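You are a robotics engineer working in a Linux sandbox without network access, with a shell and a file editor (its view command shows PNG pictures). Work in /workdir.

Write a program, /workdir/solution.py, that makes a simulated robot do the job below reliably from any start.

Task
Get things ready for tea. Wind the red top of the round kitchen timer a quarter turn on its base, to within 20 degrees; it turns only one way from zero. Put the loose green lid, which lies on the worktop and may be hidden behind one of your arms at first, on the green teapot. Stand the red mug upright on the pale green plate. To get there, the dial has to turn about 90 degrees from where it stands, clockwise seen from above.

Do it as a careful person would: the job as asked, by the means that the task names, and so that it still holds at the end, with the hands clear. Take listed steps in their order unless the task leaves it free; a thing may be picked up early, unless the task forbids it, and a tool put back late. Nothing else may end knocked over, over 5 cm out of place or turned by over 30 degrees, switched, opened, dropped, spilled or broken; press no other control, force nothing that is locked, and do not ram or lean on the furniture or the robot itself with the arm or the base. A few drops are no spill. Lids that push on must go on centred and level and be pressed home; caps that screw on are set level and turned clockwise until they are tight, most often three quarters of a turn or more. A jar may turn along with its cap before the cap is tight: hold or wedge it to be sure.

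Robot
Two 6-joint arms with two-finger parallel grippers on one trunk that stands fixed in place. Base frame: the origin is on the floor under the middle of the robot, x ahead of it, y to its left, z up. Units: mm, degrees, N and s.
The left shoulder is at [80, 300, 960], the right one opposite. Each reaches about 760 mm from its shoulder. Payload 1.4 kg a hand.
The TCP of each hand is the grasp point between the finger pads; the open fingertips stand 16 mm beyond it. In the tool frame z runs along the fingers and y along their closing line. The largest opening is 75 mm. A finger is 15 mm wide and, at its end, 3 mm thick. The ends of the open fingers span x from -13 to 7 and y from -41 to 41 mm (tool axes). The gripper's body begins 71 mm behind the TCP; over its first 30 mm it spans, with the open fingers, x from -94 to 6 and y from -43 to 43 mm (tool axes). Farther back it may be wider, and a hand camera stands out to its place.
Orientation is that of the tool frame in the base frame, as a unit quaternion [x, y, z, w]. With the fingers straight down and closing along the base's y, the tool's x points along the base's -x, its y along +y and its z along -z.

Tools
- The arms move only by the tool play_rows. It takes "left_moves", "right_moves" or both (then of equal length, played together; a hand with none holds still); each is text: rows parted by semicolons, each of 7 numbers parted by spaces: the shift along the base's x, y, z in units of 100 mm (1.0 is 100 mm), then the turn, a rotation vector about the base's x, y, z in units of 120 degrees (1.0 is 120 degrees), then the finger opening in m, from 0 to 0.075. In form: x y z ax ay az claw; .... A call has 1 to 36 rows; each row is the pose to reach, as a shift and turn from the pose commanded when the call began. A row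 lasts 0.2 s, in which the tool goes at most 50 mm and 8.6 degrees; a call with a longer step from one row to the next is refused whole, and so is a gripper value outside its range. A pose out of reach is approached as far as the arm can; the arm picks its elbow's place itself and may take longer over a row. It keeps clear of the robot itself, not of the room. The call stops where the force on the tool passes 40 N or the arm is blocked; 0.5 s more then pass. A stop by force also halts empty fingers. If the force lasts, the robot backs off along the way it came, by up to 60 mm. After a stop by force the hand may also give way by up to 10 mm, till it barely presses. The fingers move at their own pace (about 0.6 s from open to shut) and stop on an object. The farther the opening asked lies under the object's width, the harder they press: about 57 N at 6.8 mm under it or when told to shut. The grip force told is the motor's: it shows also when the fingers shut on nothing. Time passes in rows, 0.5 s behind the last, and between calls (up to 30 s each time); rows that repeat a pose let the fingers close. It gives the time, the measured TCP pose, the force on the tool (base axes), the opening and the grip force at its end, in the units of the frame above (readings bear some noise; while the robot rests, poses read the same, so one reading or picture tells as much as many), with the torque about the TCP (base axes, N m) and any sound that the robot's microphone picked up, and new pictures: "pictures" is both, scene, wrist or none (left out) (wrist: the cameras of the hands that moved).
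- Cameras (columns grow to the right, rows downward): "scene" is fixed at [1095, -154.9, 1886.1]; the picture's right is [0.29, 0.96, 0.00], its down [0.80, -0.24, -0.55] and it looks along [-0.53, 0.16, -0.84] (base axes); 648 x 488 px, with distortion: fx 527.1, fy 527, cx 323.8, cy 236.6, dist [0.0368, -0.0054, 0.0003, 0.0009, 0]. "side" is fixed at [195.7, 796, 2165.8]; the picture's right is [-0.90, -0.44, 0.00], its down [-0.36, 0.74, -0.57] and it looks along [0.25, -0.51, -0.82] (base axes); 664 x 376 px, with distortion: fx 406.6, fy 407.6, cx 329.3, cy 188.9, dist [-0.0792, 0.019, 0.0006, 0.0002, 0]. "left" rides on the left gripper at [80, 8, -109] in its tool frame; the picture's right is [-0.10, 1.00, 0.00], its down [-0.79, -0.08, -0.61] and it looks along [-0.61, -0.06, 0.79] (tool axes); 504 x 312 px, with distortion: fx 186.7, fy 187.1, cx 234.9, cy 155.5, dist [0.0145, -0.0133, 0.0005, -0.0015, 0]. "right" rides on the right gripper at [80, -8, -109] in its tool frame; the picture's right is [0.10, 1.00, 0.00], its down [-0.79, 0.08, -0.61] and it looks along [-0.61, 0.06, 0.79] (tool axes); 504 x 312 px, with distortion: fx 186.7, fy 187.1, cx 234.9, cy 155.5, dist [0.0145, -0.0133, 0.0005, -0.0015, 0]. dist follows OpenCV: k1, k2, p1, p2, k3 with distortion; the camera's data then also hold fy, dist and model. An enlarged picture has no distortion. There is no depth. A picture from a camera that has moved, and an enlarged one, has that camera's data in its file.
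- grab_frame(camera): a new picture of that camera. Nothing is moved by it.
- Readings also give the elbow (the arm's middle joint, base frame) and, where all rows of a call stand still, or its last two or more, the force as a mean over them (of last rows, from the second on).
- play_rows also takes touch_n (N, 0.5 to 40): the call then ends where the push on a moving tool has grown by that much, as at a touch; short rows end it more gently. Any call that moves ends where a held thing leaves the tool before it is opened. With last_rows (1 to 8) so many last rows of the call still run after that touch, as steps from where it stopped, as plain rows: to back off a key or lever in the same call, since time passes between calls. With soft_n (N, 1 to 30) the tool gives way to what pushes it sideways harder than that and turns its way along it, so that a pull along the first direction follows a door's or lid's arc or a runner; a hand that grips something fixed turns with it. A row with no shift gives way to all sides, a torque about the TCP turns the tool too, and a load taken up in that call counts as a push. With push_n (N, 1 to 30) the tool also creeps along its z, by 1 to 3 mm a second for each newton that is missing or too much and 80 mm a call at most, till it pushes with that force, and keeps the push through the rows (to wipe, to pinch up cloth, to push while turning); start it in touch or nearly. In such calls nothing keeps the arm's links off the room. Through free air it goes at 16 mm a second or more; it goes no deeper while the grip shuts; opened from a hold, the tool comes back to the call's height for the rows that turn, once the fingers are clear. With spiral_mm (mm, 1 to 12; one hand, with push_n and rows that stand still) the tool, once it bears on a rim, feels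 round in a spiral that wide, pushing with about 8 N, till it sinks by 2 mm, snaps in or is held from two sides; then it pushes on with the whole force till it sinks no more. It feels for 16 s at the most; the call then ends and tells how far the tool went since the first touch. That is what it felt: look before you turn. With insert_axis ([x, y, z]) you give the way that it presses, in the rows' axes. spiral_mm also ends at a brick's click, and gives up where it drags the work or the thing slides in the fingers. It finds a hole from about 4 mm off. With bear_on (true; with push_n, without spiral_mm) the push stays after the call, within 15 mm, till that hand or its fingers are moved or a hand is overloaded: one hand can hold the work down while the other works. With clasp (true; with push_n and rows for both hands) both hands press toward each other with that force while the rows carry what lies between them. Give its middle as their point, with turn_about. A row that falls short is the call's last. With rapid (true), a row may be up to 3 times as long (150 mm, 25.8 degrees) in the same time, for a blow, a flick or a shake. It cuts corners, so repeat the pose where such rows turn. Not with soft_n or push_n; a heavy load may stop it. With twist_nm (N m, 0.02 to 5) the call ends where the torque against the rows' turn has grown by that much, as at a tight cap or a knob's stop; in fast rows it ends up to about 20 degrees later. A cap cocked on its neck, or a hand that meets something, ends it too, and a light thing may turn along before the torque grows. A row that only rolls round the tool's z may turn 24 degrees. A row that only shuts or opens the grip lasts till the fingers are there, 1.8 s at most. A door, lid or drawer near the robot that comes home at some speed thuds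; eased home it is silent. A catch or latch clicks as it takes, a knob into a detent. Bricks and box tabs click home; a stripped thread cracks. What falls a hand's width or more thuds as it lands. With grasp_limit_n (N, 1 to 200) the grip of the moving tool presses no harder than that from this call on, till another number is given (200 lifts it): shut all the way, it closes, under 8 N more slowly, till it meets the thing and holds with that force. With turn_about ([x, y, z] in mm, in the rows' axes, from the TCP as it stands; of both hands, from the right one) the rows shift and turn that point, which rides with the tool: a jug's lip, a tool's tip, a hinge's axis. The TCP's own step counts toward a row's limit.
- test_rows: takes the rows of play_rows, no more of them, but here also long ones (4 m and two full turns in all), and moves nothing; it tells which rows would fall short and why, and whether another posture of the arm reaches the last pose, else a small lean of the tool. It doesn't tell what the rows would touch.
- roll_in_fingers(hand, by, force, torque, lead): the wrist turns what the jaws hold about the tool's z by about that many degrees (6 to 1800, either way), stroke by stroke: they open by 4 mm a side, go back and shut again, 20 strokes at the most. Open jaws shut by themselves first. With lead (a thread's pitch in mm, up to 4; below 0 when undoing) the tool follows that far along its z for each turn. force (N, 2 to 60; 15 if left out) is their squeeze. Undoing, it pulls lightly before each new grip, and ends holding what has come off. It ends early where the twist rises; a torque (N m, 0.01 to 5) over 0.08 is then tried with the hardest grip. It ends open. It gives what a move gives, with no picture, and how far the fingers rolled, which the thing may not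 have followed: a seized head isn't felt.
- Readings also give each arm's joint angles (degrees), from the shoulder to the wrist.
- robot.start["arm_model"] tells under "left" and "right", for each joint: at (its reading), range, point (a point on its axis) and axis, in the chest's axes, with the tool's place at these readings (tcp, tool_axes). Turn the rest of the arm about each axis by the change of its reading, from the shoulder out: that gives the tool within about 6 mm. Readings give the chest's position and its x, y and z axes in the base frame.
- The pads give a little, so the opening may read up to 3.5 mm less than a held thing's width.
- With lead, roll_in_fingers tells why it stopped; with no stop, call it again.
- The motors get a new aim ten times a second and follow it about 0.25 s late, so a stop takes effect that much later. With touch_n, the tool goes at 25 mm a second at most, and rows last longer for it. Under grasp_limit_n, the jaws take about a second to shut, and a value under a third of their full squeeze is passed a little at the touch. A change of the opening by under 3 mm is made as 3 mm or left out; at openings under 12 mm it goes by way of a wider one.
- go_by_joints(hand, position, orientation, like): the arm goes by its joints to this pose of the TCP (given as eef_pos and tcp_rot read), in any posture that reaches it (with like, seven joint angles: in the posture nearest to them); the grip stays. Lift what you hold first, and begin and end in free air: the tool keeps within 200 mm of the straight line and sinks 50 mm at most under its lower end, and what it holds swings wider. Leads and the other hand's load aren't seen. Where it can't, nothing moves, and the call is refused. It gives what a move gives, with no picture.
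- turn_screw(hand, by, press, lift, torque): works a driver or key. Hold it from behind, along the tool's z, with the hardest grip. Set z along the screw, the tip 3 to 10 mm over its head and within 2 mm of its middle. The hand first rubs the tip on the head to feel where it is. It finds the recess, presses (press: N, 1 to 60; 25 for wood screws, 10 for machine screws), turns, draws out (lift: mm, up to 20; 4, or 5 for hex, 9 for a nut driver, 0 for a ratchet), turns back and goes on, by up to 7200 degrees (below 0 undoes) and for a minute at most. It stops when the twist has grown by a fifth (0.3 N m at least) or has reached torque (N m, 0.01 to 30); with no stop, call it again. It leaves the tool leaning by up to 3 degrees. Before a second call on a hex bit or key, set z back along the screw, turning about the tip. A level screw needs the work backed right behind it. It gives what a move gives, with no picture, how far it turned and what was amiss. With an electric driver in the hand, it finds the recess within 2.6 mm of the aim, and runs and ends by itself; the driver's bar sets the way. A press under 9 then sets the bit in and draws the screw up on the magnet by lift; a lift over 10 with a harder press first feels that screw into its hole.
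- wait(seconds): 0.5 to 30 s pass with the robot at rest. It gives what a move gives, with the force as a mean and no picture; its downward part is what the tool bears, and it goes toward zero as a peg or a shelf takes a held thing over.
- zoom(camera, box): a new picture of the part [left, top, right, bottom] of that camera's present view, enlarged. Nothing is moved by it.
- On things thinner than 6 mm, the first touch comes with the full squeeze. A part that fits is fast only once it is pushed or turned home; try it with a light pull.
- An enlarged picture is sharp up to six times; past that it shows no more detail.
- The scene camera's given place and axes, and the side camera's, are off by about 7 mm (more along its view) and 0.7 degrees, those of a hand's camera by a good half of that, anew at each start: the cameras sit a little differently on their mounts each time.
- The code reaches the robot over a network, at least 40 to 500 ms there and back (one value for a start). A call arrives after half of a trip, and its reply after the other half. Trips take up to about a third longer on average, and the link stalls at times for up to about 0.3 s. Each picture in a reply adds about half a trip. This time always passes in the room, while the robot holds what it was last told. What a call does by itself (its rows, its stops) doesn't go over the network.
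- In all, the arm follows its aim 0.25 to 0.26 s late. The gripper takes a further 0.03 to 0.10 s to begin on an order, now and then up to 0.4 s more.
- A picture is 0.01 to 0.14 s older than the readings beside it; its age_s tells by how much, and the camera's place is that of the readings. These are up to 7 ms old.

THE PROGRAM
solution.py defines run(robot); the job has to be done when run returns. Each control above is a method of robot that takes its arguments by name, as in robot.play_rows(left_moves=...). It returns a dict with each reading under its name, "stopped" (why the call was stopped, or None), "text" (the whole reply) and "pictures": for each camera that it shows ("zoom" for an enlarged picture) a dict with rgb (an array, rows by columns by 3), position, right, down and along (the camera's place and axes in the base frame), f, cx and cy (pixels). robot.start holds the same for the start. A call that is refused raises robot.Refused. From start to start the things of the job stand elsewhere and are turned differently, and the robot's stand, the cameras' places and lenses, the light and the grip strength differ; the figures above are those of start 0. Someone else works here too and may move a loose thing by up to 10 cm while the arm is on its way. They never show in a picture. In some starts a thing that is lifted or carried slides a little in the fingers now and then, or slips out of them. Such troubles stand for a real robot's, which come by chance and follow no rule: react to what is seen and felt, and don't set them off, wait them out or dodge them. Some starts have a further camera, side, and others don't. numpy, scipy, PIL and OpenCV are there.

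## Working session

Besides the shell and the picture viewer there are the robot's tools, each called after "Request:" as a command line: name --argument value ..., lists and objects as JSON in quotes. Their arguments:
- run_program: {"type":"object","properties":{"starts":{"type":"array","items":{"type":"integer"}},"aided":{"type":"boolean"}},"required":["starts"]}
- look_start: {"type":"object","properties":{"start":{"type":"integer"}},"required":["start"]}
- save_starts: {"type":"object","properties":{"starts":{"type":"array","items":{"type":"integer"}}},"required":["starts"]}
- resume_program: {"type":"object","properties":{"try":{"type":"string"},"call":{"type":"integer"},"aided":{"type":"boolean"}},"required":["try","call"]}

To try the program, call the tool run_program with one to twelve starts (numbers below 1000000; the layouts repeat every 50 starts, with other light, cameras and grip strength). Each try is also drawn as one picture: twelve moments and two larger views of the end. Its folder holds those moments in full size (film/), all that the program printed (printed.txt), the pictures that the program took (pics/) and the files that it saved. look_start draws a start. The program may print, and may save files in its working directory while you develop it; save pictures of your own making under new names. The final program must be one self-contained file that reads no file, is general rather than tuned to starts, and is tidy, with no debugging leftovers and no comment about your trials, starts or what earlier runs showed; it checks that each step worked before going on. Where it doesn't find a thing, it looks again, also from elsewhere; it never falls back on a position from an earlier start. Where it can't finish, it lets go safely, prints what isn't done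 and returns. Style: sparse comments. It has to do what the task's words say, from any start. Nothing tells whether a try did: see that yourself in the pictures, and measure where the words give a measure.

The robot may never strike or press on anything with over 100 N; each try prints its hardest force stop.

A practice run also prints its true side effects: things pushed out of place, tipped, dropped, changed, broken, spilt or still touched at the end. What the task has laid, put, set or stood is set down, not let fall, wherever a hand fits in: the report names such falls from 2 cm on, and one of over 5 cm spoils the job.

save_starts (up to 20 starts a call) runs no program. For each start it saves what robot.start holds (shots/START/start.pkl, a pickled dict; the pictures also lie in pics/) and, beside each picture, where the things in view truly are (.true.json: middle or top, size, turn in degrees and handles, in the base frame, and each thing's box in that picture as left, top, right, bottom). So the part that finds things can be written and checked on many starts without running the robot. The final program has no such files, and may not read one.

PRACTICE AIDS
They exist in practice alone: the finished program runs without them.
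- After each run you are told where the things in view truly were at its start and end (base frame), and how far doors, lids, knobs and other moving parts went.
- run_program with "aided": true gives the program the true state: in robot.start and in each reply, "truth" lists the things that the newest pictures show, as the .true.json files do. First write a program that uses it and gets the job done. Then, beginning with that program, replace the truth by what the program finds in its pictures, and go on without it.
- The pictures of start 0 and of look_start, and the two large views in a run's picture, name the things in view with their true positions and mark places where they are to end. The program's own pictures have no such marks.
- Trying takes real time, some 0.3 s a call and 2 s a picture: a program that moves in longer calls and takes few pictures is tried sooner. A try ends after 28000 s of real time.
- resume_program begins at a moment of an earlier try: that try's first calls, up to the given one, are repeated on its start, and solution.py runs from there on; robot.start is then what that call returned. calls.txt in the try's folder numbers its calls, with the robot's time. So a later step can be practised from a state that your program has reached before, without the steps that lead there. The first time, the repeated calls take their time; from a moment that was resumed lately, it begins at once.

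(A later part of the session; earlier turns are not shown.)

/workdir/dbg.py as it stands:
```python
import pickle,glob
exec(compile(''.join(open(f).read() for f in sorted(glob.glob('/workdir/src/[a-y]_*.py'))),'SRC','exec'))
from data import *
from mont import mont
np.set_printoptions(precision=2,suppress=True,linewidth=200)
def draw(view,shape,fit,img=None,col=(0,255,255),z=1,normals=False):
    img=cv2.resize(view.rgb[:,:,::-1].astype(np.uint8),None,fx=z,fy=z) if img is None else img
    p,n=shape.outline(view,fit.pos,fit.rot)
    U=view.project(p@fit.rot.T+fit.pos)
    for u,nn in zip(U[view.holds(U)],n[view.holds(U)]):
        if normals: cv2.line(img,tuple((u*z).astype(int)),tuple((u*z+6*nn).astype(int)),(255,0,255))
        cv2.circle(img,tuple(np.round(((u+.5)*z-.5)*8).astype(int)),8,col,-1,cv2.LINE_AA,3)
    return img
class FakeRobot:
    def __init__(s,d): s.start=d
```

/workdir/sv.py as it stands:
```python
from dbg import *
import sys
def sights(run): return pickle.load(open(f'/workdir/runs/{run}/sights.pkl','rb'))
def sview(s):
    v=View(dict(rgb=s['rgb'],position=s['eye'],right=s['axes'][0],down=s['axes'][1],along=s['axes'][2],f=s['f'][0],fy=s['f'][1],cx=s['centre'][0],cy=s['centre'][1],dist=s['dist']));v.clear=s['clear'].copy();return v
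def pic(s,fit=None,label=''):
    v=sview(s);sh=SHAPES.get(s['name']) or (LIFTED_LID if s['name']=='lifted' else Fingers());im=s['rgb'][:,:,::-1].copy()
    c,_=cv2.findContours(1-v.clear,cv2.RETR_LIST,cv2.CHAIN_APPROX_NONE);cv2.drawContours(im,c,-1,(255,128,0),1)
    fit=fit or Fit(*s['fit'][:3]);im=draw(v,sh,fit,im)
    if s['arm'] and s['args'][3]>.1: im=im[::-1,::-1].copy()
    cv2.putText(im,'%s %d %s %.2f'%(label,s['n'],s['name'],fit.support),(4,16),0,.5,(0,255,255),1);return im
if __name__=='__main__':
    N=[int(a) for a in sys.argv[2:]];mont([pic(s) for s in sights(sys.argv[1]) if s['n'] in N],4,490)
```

```bash
cd /workdir && cut -c1-165 runs/017_start0/trace.txt | sed -n '17,400p'
```

```text
 12   7.2 plan_stroke ['left', 46.0, 27.1, 49.5]
 13  14.5   play l 14 by [ 248.1 -231.6  -99.4] err [1.5 1.3 8.3] q [ 33.  56.  17.  79. 128.  50.] F [-0.9  2.   0. ]  
 15  14.5   see timer wrist off [-14.8  13.6 -20.2] tilt [4.6 4.9] sup 1.00 score 1.00 
 16  17.0   play l 5 by [ 21.2  15.5 -59.7] err [ 1.3 -2.6 -8.9] q [ 31.  57.  31.  68. 127.  45.] F [-8.7  5.7 -3.6]  
 17  17.0   see timer wrist off [20.7  2.   9.4] tilt [-1.8  3.7] sup 0.71 score 0.87 
 17  17.0 RECOVER Moved the timer keeps moving
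 18  19.3   play l 5 by [-14.9   6.4  39.9] err [-2.5  2.3  8.8] q [ 31.  57.  18.  80. 127.  45.] F [ 3.8 -1.2  0.3]  
 18  19.3 plan_stroke ['left', 46.0, 18.4, 49.5]
 19  21.1   play l 4 by [ 12.  -11.8  -9.8] err [0.8 0.9 6.2] q [ 30.  49.  37.  63. 123.  35.] F [-9.8  6.3 -4.6]  
 21  21.1   see timer wrist off [ -9.8 -11.   25.4] tilt [-1.6 -1.8] sup 1.00 score 0.99 
 22  23.2   play l 3 by [ 15.3   0.3 -11.9] err [-0.6 -0.3 -2. ] q [ 29.  50.  38.  59. 122.  34.] F [-0.4 -0.1  1.2]  
 23  23.2   see timer wrist off [-6.3  3.8 -9.7] tilt [0.6 1.3] sup 1.00 score 0.97 
 24  26.7   play l 2 by [-3.8  3.1 -7.3] err [-0.4 -0.6 -1.4] q [ 29.  48.  43.  56. 121.  33.] F [ 9.5 -5.5  2.4] W 
 25  26.7   see timer wrist off [-0.8  0.1 -0.4] tilt [0.1 0.4] sup 0.97 score 0.87 
 26  30.7   play l 5 by [  0.1   0.6 -33. ] err [-0.3 -0.5 -1.9] q [ 29.  46.  55.  46. 121.  33.] F [-2.4  1.1 -1.1] W 
 27  30.7   see timer wrist off [ 0.5 -0.7 -0.4] tilt [0.1 0. ] sup 0.86 score 0.73 
 28  30.7   see timer far off [-1.3  1.1 -1.9] tilt [-0. -0.] sup 0.74 score 0.89 
 28  30.7 DIAL 0.0 zero 257 marks [ 0. -0.  0.  0.] | true 0.0 base -14.0
 29  33.3   grip 0.0 -> 61.2 16.5
 30  40.6   play l 33 by [-0.  0. -0.] err [-0.9 -0.7 -0.7] q [ 21.  36.  74.  27.  82. -10.] F [ 1.1 -0.5 -0.5]  
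 31  41.5   grip 75.0 -> 75.0 0.1
 32  43.1   play l 4 by [-0.  0. 36.] err [-1.2  0.  -7.8] q [ 21.  36.  67.  34.  82. -10.] F [-3.3  0.4 -3.4]  
 33  43.1   see timer wrist off [-1.5 -1.5 -0.6] tilt [-0.7  0.6] sup 0.96 score 0.90 
 34  43.1   see timer far off [-1.3  1.6 -2.7] tilt [-0. -0.] sup 0.97 score 0.98 
 34  43.1 DIAL 49.0 zero 208 marks [0. 0.] | true 46.5 base -15.0
 34  43.1 plan_stroke ['left', 46.0, 23.4, 50.0]
 35  48.1   play l 17 by [-25.6 -12.6  36.9] err [ 0.4  0.6 -3.3] q [ 33.  51.  30.  71. 125.  42.] F [ 4.8 -3.8  2.1]  
 37  48.1   see timer wrist off [-0.7 -0.2  1.3] tilt [0.3 0.5] sup 0.99 score 1.00 
 38  50.4   play l 4 by [ 26.9  10.8 -25.4] err [ 2.2 -1.   3.2] q [ 30.  56.  26.  68. 125.  40.] F [ 2.5 -1.9  2.6]  
 39  50.4   see timer wrist off [2.  1.7 0.5] tilt [0.1 0.3] sup 1.00 score 0.94 
 40  54.5   play l 6 by [  0.1   2.6 -36.6] err [-0.9 -0.6  0.4] q [ 30.  50.  46.  54. 124.  39.] F [-0.2  0.6  0. ] W 
 41  54.5   see timer wrist off [-1.6 -0.4 -1. ] tilt [ 0.2 -0.1] sup 0.89 score 0.74 
 42  54.5   see timer far off [-0.8  1.6 -1.5] tilt [-0. -0.] sup 0.69 score 0.75 
 42  54.5 DIAL 46.0 zero 210 marks [0.6 0.7 0. ] | true 45.3 base -15.0
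 43  57.2   grip 0.0 -> 61.0 16.1
 44  64.4   play l 33 by [-0.  0. -0.] err [-0.5 -0.4 -1.2] q [22. 37. 72. 28. 86. -6.] F [-5.   1.6  0.6]  
 45  65.5   grip 75.0 -> 75.0 0.0
 46  67.0   play l 4 by [-0.  0. 36.] err [ 0.3  0.4 -1.1] q [22. 37. 63. 37. 86. -6.] F [-5.1  2.6 -2.2]  
 47  67.0   see timer wrist off [-0.8 -0.3 -0.8] tilt [-0.5  0.4] sup 1.00 score 0.98 
 48  67.0   see timer far off [-1.2  1.9 -2.7] tilt [-0. -0.] sup 1.00 score 0.98 
 48  67.0 DIAL 94.0 zero 162 marks [0. 0.] | true 92.8 base -16.0
 48  67.0 plan_take ['right', 44.0, -7.0, 0.0]
 49  69.0   grip 44.0 -> 43.9 0.0
 50  73.3   play l 17 by [-299.8  214.2  125.3] err [ 2.1  0.5 -0.5] q [  1. -41. 113.  55.  90.  -3.] F [-0.8 -0.3 -0.7]  
 51  76.8   play r 13 by [ 328.5  -69.6 -124.7] err [-1.2  2.6  3. ] q [-7. 38. 58. 39. 90.  0.] F [-1.8  1.1 -0.5]  
 53  76.8   see lid wrist off [ -0.7 -12.8 -11.9] tilt [-1.1  1.7] sup 0.89 score 0.90 
      TRUTH moved teapot lid [663.0, -386.0, 920.0] [596.0, -388.0, 920.0] -38.0 0
 54  79.0   play r 4 by [ 33.  -17.6 -34.4] err [-2.9 -0.1 -0.8] q [-8. 50. 45. 42. 90. -2.] F [-8.   1.  -1.9]  
      TRUTH moved teapot lid [596.0, -388.0, 920.0] [590.0, -388.0, 920.0] -38.0 0
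 55  79.0   see lid wrist off [-68.5   0.2   2.4] tilt [0.3 1.7] sup 0.67 score 0.73 
 55  79.0 RECOVER Moved the lid keeps moving
 55  79.0 plan_take ['right', 44.0, -7.9, 0.0]
      TRUTH moved teapot lid [590.0, -388.0, 920.0] [584.0, -388.0, 920.0] -38.0 0
 56  80.6   grip 44.0 -> 43.9 0.1
 57  83.1   play r 8 by [-94.5   4.5  20.8] err [ 0.5 -0.  -1.1] q [-9. 24. 83. 30. 90. -2.] F [ 4.7  0.2 -0.1]  
 59  83.1   see lid far off [-1.9 -3.2 -7. ] tilt [ 0. -0.] sup 0.96 score 1.00 
 59  83.1 confirm scene lid [ 581.9 -374.2  900. ] (array([-0.2, 12.2,  0. ]), np.float64(0.0), np.float64(0.0)) | true [ 584. -388.  900.] yaw -38.0 tilt 0
 59  83.1 RECOVER Moved things keep moving
 59  83.1 plan_take ['right', 44.0, -8.2, 0.0]
 60  85.0   grip 44.0 -> 43.9 0.0
 61  87.2   play r 7 by [-10.8  -1.4   1.1] err [-1.4  0.9  0.5] q [-9. 21. 87. 29. 90. -2.] F [-0.5  0.6 -1. ]  
 63  87.2   see lid wrist off [-1.2  0.  -1.5] tilt [-0.2  0.9] sup 0.83 score 0.90 
 64  89.7   play r 4 by [ 30.7  -5.  -21.8] err [ 0.8  0.5 -1.1] q [-9. 29. 80. 28. 90. -2.] F [-7.3  1.3 -2. ]  
 65  89.7   see lid wrist off [1.1 1.5 1.7] tilt [-0.3  0.2] sup 0.83 score 0.87 
 66  93.8   play r 5 by [  0.4   1.1 -29.3] err [-0.9  0.6 -1.7] q [-9. 30. 85. 22. 90. -2.] F [ 2.4 -0.1  0.3] W 
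 67  93.8   see lid wrist off [1.5 0.1 0. ] tilt [-0.   0.8] sup 0.65 score 0.77 
 68  97.3   play r 2 by [ 2.7 -0.5  1.8] err [-0.1 -0.2 -0.5] q [-9. 31. 85. 23. 90. -2.] F [ 1.8 -0.8 -0.1] W 
 69  99.2   grip 0.0 -> 19.1 27.9
 70 100.9   play r 5 by [-0.  0. 30.] err [-0.2 -0.6 -2.5] q [-9. 30. 79. 28. 90. -2.] F [-2.9  0.6 -4.2]  0.8
 71 100.9   see lifted wrist off [-0.6  0.3  1.4] tilt [0.1 1. ] sup 0.78 score 0.80 
 71 100.9   hold [28.2  0.5 28.7] tilt 1.2 to seat [ -17.3 -221.5  -80.1] | true [ -14.9 -224.1  -80.5] 0
 71 100.9 plan_put [15.1, 0.0]
 72 106.6   play r 22 by [ 16.6 221.2 108.1] err [ 1.1 -1.2 11.1] q [14. 49. 20. 66. 90. -2.] F [ 0.4 -0.2  0.7]  0.8
 74 106.6   see lifted wrist off [-0.5 -0.4 -0.9] tilt [ 0.1 -0.2] sup 0.74 score 0.55 
 74 106.6   hold [29.2  0.2 28.9] tilt 1.5 to seat [ 1.4 -1.3 38.2] | true [ 6.1 -2.1 36.5] 2
 75 106.6   see pot wrist off [-5.8  2.2  0.9] tilt [0.3 0.5] sup 0.75 score 0.82 
 75 106.6   look: to seat [ 6.4 -2.8 37.1] | true [ 6.1 -3.1 35.5] 2 sup 0.99
 76 111.3   play r 3 by [ -5.2   3.1 -15.1] err [0.5 0.4 0.5] q [14. 44. 32. 61. 90. -2.] F [ 0.3 -0.1 -1. ] W 0.8
 77 111.3   see lifted wrist off [-0.9 -0.3  0. ] tilt [-0.1  0.3] sup 0.71 score 0.71 
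 77 111.3   hold [29.8  0.2 28.2] tilt 0.2 to seat [-0.4  0.2 22.6] | true [ 0.1  0.9 22.5] 1
 78 111.3   see pot wrist off [-1.  -0.7  0.1] tilt [0.1 0.5] sup 0.69 score 0.77 
 78 111.3   look: to seat [-0.3  1.2 22.6] | true [ 0.1  0.9 22.5] 1 sup 0.95
 79 114.4   play r 7 by [  0.2  -1.2 -32.6] err [ 0.9  0.6 10.8] q [14. 38. 49. 48. 90. -2.] F [8.7 2.2 6.5]  0.8
 80 115.5   play r 2 by [0. 0. 0.] err [ 0.   0.3 -0.2] q [14. 38. 49. 48. 90. -2.] F [-1.  -1.1 -1.3]  
 81 116.6   grip 44.0 -> 43.9 0.1
 82 118.2   play r 4 by [-0. -0. 32.] err [-0.5  0.1  5.3] q [14. 44. 30. 61. 90. -2.] F [-3.7  0.2 -0.6]  
 83 118.2   see lid wrist off [ 1.8  2.1 -0.1] tilt [ 0.4 -0.2] sup 0.69 score 0.41 
 83 118.2 plan_take ['left', 45.0, 10.4, 1.0]
 84 121.6   grip 44.0 -> 43.9 0.0
 85 125.3   play r 15 by [-300.8 -146.5   27. ] err [1.6 0.1 1.7] q [ -3. -38. 113.  52.  88.  -3.] F [1.8 0.9 1.1]  
 86 128.6   play l 12 by [292.3 -27.4 -68.5] err [-1.   1.   3.5] q [ 5. 39. 42. 65. 98.  9.] F [ 3.8 -0.1  3.3]  
 88 128.6   see mug wrist off [18.9  2.4  1.7] tilt [-0.2 -0.6] sup 0.89 score 0.90 
 88 128.6 RECOVER Trouble a pose is out of reach
 89 132.3   play l 11 by [-274.6   29.8   67.4] err [-1.2  0.9 -0.3] q [ -4. -38. 112.  54.  86.  -5.] F [ 0.1  0.  -0.3]  
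 90 132.3 plan_take ['left', 48.0, 10.4, 1.0]
 91 133.8   grip 44.0 -> 43.9 0.1
 92 136.9   play l 11 by [279.6 -30.3 -88.1] err [-0.5 -0.1 -1.3] q [  6.  24.  76.  35. 100.   7.] F [-2.1  0.  -0.8]  
 94 136.9   see mug wrist off [ 1.8  0.5 -2.6] tilt [ 0.1 -0.1] sup 0.94 score 0.89 
 95 139.5   play l 6 by [90.7 16.7 -1.2] err [-2.4  0.1 -7.9] q [ 3. 59. 17. 60. 99.  6.] F [-0.5  0.5  0.3]  
 96 139.5   see mug wrist off [-16.3   4.  -29.1] tilt [-0.2 -2.5] sup 0.50 score 0.85 
 97 143.2   play l 3 by [-14.5   3.7 -20.7] err [-0.6 -0.2  2.8] q [ 3. 43. 52. 40. 98.  5.] F [-6.2  0.  -1.7] W 
 98 146.3   play l 2 by [ 0.6  0.2 -2.8] err [-0.2 -0.  -3.5] q [ 3. 44. 51. 40. 98.  5.] F [ 5.3 -0.4  1.3] W 
 99 149.4   play l 2 by [0.2 0.  3.5] err [-0.4 -0.5 -3.3] q [ 3. 44. 50. 41. 98.  5.] F [ 6.3 -0.6  1. ] W 
100 149.4   see mug wrist off [20.5 -2.4 31. ] tilt [-0.2 -1.7] sup 0.90 score 0.86 
101 153.3   play l 4 by [17.7 -1.5 -9.2] err [-0.2 -0.9 -1.3] q [ 3. 46. 52. 35. 98.  5.] F [-3.   1.2 -0.8] W 
102 153.3   see mug wrist off [ 1.  -1.1  0.9] tilt [-0.2 -0.2] sup 0.88 score 0.88 
      TRUTH moved mug [669.0, 229.0, 947.0] [665.0, 229.0, 948.0] -95.0 1
103 155.4   grip 0.0 -> 8.3 42.7
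104 157.1   play l 5 by [-0.  0. 30.] err [-0.3  0.1 -2.3] q [ 3. 48. 41. 44. 98.  5.] F [ 0.4  0.  -3. ]  3.0
105 157.1   see mug wrist off [-2.3  1.3 -0.2] tilt [0.8 0.2] sup 0.94 score 0.88 
105 157.1   hold [ 66.5 -31.5  52.6] tilt 1.2 to seat [  40.9 -192.3   18.4] | true [  40.7 -194.1   16.5] 1
105 157.1 plan_put [14.4, 0.0]
106 161.3   play l 16 by [-44.8 193.7   9. ] err [-1.6  1.   2.3] q [-19.  43.  48.  41.  85.  -6.] F [-10.   -3.1  -7.2]  3.0
108 161.3   see mug wrist off [-0.1 -0.4  0.4] tilt [0.2 0.4] sup 0.97 score 0.87 
108 161.3   hold [ 66.3 -31.9  52.1] tilt 0.9 to seat [-2.   1.3 30.5] | true [ 4.   8.  29.5] 1
109 161.3   see plate wrist off [-4.6 -6.9  0.4] tilt [-1.1  2.1] sup 0.49 score 0.53 
110 161.3   see plate wrist off [-4.2 -6.7  0.1] tilt [-1.4  2. ] sup 0.46 score 0.54 WIDE
110 161.3 RECOVER Trouble the plate isn't where it was
112 161.3   see plate far off [-4.2  2.6 -9.8] tilt [-0. -0.] sup 0.76 score 0.82 
112 161.3 confirm scene plate [624.4 448.9 900. ] (array([1. , 2.4, 0. ]), np.float64(0.0), np.float64(0.0)) | true [624. 443. 900.] yaw -79.0 tilt 0
113 166.1   play l 7 by [ 0.6  0.  -2.9] err [-0.1  0.6  3.5] q [-19.  42.  49.  40.  85.  -6.] F [8.9 2.8 1. ]  3.0
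115 166.1   see mug wrist off [-0.2  0.3 -0.3] tilt [-0.  0.] sup 0.98 score 0.88 
115 166.1   hold [ 66.5 -31.5  52.2] tilt 0.9 to seat [-0.3  2.2 30.7] | true [ 5.   9.  29.5] 2
116 166.1   see plate wrist off [-4.  -7.1  0.1] tilt [-1.3  2.1] sup 0.48 score 0.53 
117 166.1   see plate wrist off [-3.7 -6.9 -0.1] tilt [-1.6  1.8] sup 0.47 score 0.51 WIDE
117 166.1 RECOVER Trouble the plate isn't where it was
119 166.1   see plate far off [-4.2  2.6 -9.7] tilt [-0. -0.] sup 0.75 score 0.82 
119 166.1 confirm scene plate [624.4 448.9 900. ] (array([1. , 2.5, 0. ]), np.float64(0.0), np.float64(0.0)) | true [624. 443. 900.] yaw -79.0 tilt 0
120 170.9   play l 7 by [ 0.3 -0.9 -3.2] err [-1.2  1.   2.7] q [-19.  42.  49.  40.  85.  -6.] F [ 4.9  2.7 -0.7]  3.0
122 170.9   see mug wrist off [ 0.3 -0.1 -0.1] tilt [ 0.1 -0. ] sup 0.96 score 0.88 
122 170.9   hold [ 66.4 -31.7  52.5] tilt 0.9 to seat [-1.4  2.1 30.1] | true [ 4.  10.  28.5] 2
123 170.9   see plate wrist off [-3.9 -7.5  0.2] tilt [-1.2  2. ] sup 0.47 score 0.51 
124 170.9   see plate wrist off [-3.5 -7.2 -0.1] tilt [-1.6  1.7] sup 0.44 score 0.54 WIDE
124 170.9 plan_put [-4.6, 0.0]
125 175.6   play l 11 by [  56.5 -195.6  -11.6] err [-0.5  0.6 -2.6] q [ 1. 50. 39. 43. 86. -5.] F [-6.6 -0.2 -4.7]  3.0
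127 175.6   see plate far off [-4.3  2.2 -9.8] tilt [-0. -0.] sup 0.75 score 0.79 
127 175.6 confirm scene plate [624.4 448.9 900. ] (array([0.9, 2. , 0. ]), np.float64(0.0), np.float64(0.0)) | true [624. 443. 900.] yaw -79.0 tilt 0
128 178.7   play l 8 by [  0.6  -0.6 -35.4] err [ 3.3  1.6 12.5] q [ 0. 47. 51. 32. 85. -5.] F [ 2.9 -0.9 -0.2]  3.0
129 179.8   play l 2 by [0. 0. 0.] err [-0.4  0.7 -0.5] q [ 0. 47. 51. 32. 86. -5.] F [ 4.8 -0.5  2.6]  
130 180.9   grip 44.0 -> 44.2 0.0
131 182.8   play l 5 by [-0. -0. 42.] err [-0.5  0.6 -0.4] q [ 0. 51. 35. 44. 85. -5.] F [-13.2  -0.7  -4.5]  
132 186.7   play l 16 by [-378.2   12.9   88.5] err [ 0.2 -0.2  2.3] q [ -4. -38. 110.  53.  85.  -6.] F [-0.4 -1.1 -0.5]  
132 186.7 END timer [573.  77. 900.] yaw -16.0 tilt 0 lid [ 601. -162. 1009.] yaw -15.0 tilt 0 pot [ 598.9 -163.9  899.5] yaw -17.0 tilt 0 mug [674.9 250.1 899.5] ya
```

```bash
cd /workdir && cut -c1-165 runs/017_start0/trace.txt | sed -n '1,16p'; python sv.py 017_start0 15 17 21 23 25 88 94 96 100 102 105 109
```

```text
  1   2.1   play l 7 by [-30.   -0.  110.5] err [-0.6  0.6 -0.5] q [-0.  3. 96. 66. 90. -0.] F [ 0.2 -0.5 -2.4]  
  3   3.5   see fingers far off [ 3.4 -0.1 -0.2] tilt [ 0. -0.] sup 1.00 score 0.97 
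  3   3.5 mount left True [ 1.7  0.1 -2.9]
  4   5.8   play r 7 by [-30.   -0.  115.7] err [ 0.8 -0.3  1.9] q [ 0.  4. 95. 67. 90. -0.] F [ 1.   0.4 -1.5]  
  6   7.2   see fingers far off [ 7.4 -2.2  4.5] tilt [0. 0.] sup 1.00 score 0.89 
  6   7.2 mount right True [ 7.9  2.2 -3.5]
  8   7.2   see pot far off [ 2.2  3.8 -6.9] tilt [-0. -0.] sup 0.65 score 0.82 
  8   7.2 confirm scene pot [ 594.  -158.4  900. ] (array([1.1, 9.3, 0.5]), np.float64(165.0), np.float64(0.51)) | true [ 598.9 -163.9  899.5] yaw -17.0 tilt 0
  9   7.2   see mug far off [ 3.6  1.7 -1.6] tilt [ 0. -0.] sup 0.79 score 0.70 
  9   7.2 confirm scene mug [665. 250. 900.] (array([-0.1,  3. ,  0.5]), np.float64(265.0), np.float64(0.39)) | true [669.3 248.  899.5] yaw -91.0 tilt 0
 10   7.2   see plate far off [ -4.9   3.7 -12. ] tilt [-0. -0.] sup 1.00 score 1.00 
 10   7.2 confirm scene plate [624.4 448.9 900. ] (array([1.3, 2.1, 0. ]), np.float64(0.0), np.float64(0.0)) | true [624. 443. 900.] yaw -79.0 tilt 0
 11   7.2   see lid far off [-1.5 -0.9 -7.6] tilt [ 0. -0.] sup 0.98 score 0.99 
 11   7.2 confirm scene lid [ 660. -375.  900.] (array([-1.1, 11.8,  0. ]), np.float64(0.0), np.float64(0.0)) | true [ 663. -386.  900.] yaw -42.0 tilt 0
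 12   7.2   see timer far off [-1.8  2.9 -2.4] tilt [-0. -0.] sup 1.00 score 1.00 
 12   7.2 confirm scene timer [575.  80. 900.] (array([1.5, 6.3, 0. ]), np.float64(0.0), np.float64(0.0)) | true [573.  76. 900.] yaw -14.0 tilt 0
```

View /workdir/m0.png

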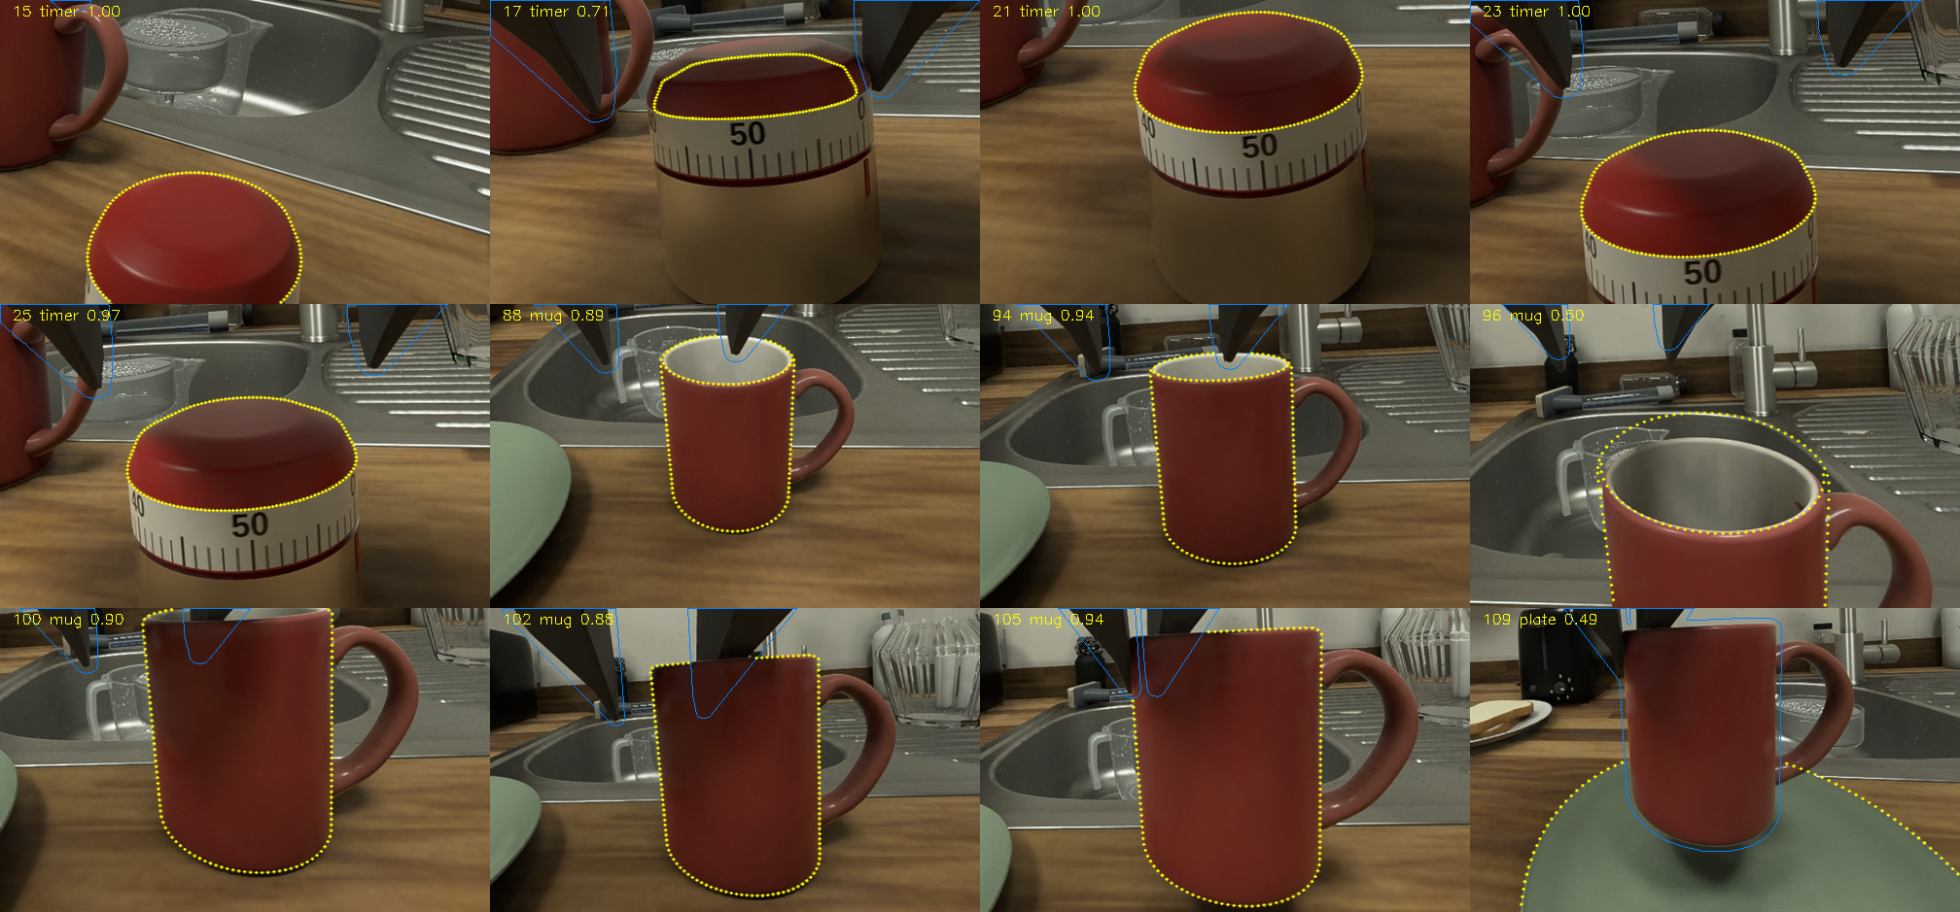

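```bash
cd /workdir && ls && wc -l src/* && cat build.sh && cat src/a_head.py src/b_shapes.py
```

```text
__pycache__
ana3.py
build.sh
data.py
dbg.py
dev_shim.py
exp1.py
exp2.py
exp3.py
exp4.py
exp5.py
exp6.py
exp7.py
exp8.py
exp9.py
fits.pkl
fits_fingers.pkl
fits_lid.pkl
fits_mug.pkl
fits_plate.pkl
fits_pot.pkl
fits_timer.pkl
kin.py
kin0.py
lib0.py
lib1.py
m0.png
m1.png
m2.png
m3.png
m4.png
mont.py
old
pics
prof.py
runs
shots
solution.py
src
start0
sv.py
t1.py
t10.py
t11.py
t12.py
t13.py
t14.py
t15.py
t16.py
t17.py
t18.py
t19.py
t2.py
t20.py
t3.py
t4.py
t5.py
t6.py
t7.py
t8.py
t9.py
   74 src/a_head.py
   84 src/b_shapes.py
  296 src/c_vision.py
  193 src/d_arm.py
  194 src/e_plan.py
  344 src/f_job.py
 1185 total
cd /workdir; if [ "$1" = final ]; then cat src/[a-f]_*.py > solution.py; else cat src/[a-f]_*.py dev_shim.py > solution.py; fi; python -m py_compile solution.py
"""Get things ready for tea: wind the timer, put the lid on the teapot, stand the mug on the plate.

The fixed cameras find the things. Each hand then measures them against its own fingertips by
fitting their outlines, since the arms' readings are off by some millimetres and degrees.
Units are mm, degrees and N. A thing's place is the middle of its underside.
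"""
import itertools
from collections import namedtuple

import cv2
import numpy as np
from numpy.lib.stride_tricks import sliding_window_view
from scipy.ndimage import gaussian_filter1d, maximum_filter1d
from scipy.spatial.transform import Rotation

UP = np.array([0.0, 0.0, 1.0])
UPRIGHT = np.eye(3)
WORKTOP = 900.0


class Trouble(Exception):
    """A step went wrong: the hands withdraw and it is tried afresh."""


class Moved(Trouble):
    """A thing has been seen in a new place: the step is planned again."""


def unit(v):
    return v / np.linalg.norm(v, axis=-1, keepdims=True)


def heading(deg):
    a = np.radians(deg)
    return np.stack([np.cos(a), np.sin(a), np.zeros_like(a)], -1)


def bearing(v):
    return np.degrees(np.arctan2(v[..., 1], v[..., 0]))


def wrap(deg):
    return (deg + 180.0) % 360.0 - 180.0


def turn(rotvec_deg):
    return Rotation.from_rotvec(np.radians(rotvec_deg)).as_matrix()


def turn_of(matrix):
    return np.degrees(Rotation.from_matrix(matrix).as_rotvec())


def tilt_of(rot):
    return np.degrees(np.arccos(np.clip(rot[2, 2], -1, 1)))


def flat(v):
    return np.linalg.norm(np.asarray(v)[..., :2], axis=-1)


def ramp(x, lo, hi):
    return np.clip((x - lo) / (hi - lo), 0.0, 1.0)


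def ease(steps):
    """Shares of a way of so many full steps, with shorter ones at both ends."""
    count = int(np.ceil(steps + 1.5))
    speed = np.minimum(np.minimum(np.arange(count) + 1.0, (count - np.arange(count)) * 0.8 - 0.3), 2.0)
    return (np.cumsum(speed) / speed.sum())[:, None]


def ring(r, z, n=72):
    return r * heading(np.arange(n) * 360.0 / n) + z * UP


def along_path(points, px, step):
    """Evenly spaced points along a path in the picture, and the normals to its right."""
    edge = np.diff(px, axis=0)
    length = np.r_[0, np.cumsum(np.linalg.norm(edge, axis=1) + 1e-9)]
    at = np.arange(min(step, length[-1]) / 2, length[-1], step)
    k = np.searchsorted(length, at) - 1
    share = ((at - length[k]) / (length[k + 1] - length[k]))[:, None]
    return points[k] + share * (points[k + 1] - points[k]), unit(edge[k] + 1e-9)[:, ::-1] * [1, -1]


class Shape:
    """A round thing. Its convex parts, its mouth and its handle's line are given as (radius, height).

    enough is the share of its outline that a picture has to bear out, to within blur mm.
    """

    def __init__(self, colour, enough, profiles, mouth=None, handle=(), blur=0.6):
        self.colour, self.enough, self.mouth, self.handle, self.blur = colour, enough, mouth, np.array(handle, float), blur
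        self.parts = [np.vstack([ring(r, z) for r, z in profile]) for profile in profiles]
        self.points = np.vstack(self.parts or [ring(*mouth)])
        self.radius, self.middle = flat(self.points).max(), UP * (self.points[:, 2].min() + self.points[:, 2].max()) / 2

    def outline(self, view, pos, rot, count=140):
        """Points of the thing that lie on its edges, and the outward directions in the picture."""
        def project(points):
            return view.project(points @ rot.T + pos)

        paths = []
        for part in self.parts:
            order = cv2.convexHull(project(part).astype(np.float32), returnPoints=False)[:, 0]
            paths.append(part[np.r_[order, order[0]]])
        shadows = [project(hull).astype(np.float32) for hull in paths]
        eye = rot.T @ (view.eye - pos)
        if not paths or self.mouth and eye[2] > self.mouth[1] + 0.12 * flat(eye):
            r, z = self.mouth
            reach = 180 if self.colour == "green" and eye[2] > z + flat(eye) else 80
            paths.append(r * heading(bearing(eye) + np.linspace(-reach, reach, 60)) + z * UP)
        length = sum(np.linalg.norm(np.diff(project(path), axis=0), axis=1).sum() for path in paths)
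        found = []
        for k, path in enumerate(paths):
            points, normals = along_path(path, project(path), np.clip(length, 0.5 * count, 1100) / count)
            keep = np.ones(len(points), bool)
            for other in shadows[:k] + shadows[k + 1:] if k < len(shadows) else ():
                keep &= [cv2.pointPolygonTest(other, tuple(u), True) < -view.scale(pos) for u in project(points)]
            found.append((points[keep], normals[keep]))
        return np.vstack([p for p, _ in found]), np.vstack([n for _, n in found])

    def in_mouth(self, eye, points):
        if not self.mouth:
            return np.zeros(len(points), bool)
        share = (self.mouth[1] - eye[2]) / (points[:, 2] - eye[2] + 1e-9)
        return (share > 0) & (flat(eye + share[:, None] * (points - eye)) < self.mouth[0])


class Fingers:
    """The open fingers' edges as the hand's camera sees them, in the tool frame."""
    colour, radius, blur, middle, mouth, in_mouth = "dark", 20.0, 0.6, np.zeros(3), None, Shape.in_mouth
    edge = np.array([(-30.7, 37.5, -21.5), (-5.1, 37.5, 13.7), (7.1, 37.5, 13.7), (7.7, 40, 13.7), (7.4, 45.1, -12.7),
                     (7.4, 53.3, -32.1)])

    def outline(self, view, pos, rot, count=140):
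        paths = [self.edge, self.edge[::-1] * [1, -1, 1]]
        step = 200.0 * view.scale(pos) / count
        found = [along_path(path, view.project(path @ rot.T + pos), step) for path in paths]
        return np.vstack([p for p, _ in found]), np.vstack([n for _, n in found])


LID_TOP = [[(43, 9), (43, 10.5), (41.3, 11.4), (33.7, 15.5), (22.3, 20.4), (8, 22.7)], [(5.1, 22), (4.8, 31)],
           [(5.2, 30.3), (8.8, 33.4), (9.6, 36.2), (8.2, 40), (5.1, 40)]]
SHAPES = {
    "pot": Shape("green", 0.42, [[(45, 1), (52.3, 9), (62, 27), (68, 50), (68.8, 65), (67.4, 82), (62.4, 98),
                                  (55.4, 108), (43, 115)], [(42.4, 115), (42.4, 118), (40.4, 119)]], (39.2, 117.2),
                 [(76, 94), (90, 96), (108, 88), (118, 68), (110, 50), (92, 34), (76, 25),
                  (-80, 45), (-95, 55), (-102, 65), (-107, 75), (-112, 85), (-117, 95), (-124, 108)], blur=1.5),
    "mug": Shape("red", 0.5, [[(33.1, 0), (37.5, 3.3), (39.1, 93.4), (36.9, 95)]], (37.7, 95.2),
                 [(46, 77), (55, 80), (66, 72), (71, 64), (72, 56), (71, 47), (68, 38), (56, 22), (46, 16)]),
    "plate": Shape("pale", 0.5, [[(99, 20), (100, 19)]], blur=1.5),
    "lid": Shape("green", 0.55, LID_TOP),
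    "timer": Shape("red", 0.7, [[(30.85, 50.4), (30.6, 52), (27.9, 57.6), (23.5, 59.5), (19.5, 61.5)]]),
}
POT_MOUTH = Shape("green", 0.7, [], SHAPES["pot"].mouth)
LIFTED_LID = Shape("green", 0.55, LID_TOP + [[(35.5, 0), (37, 9)]])
```

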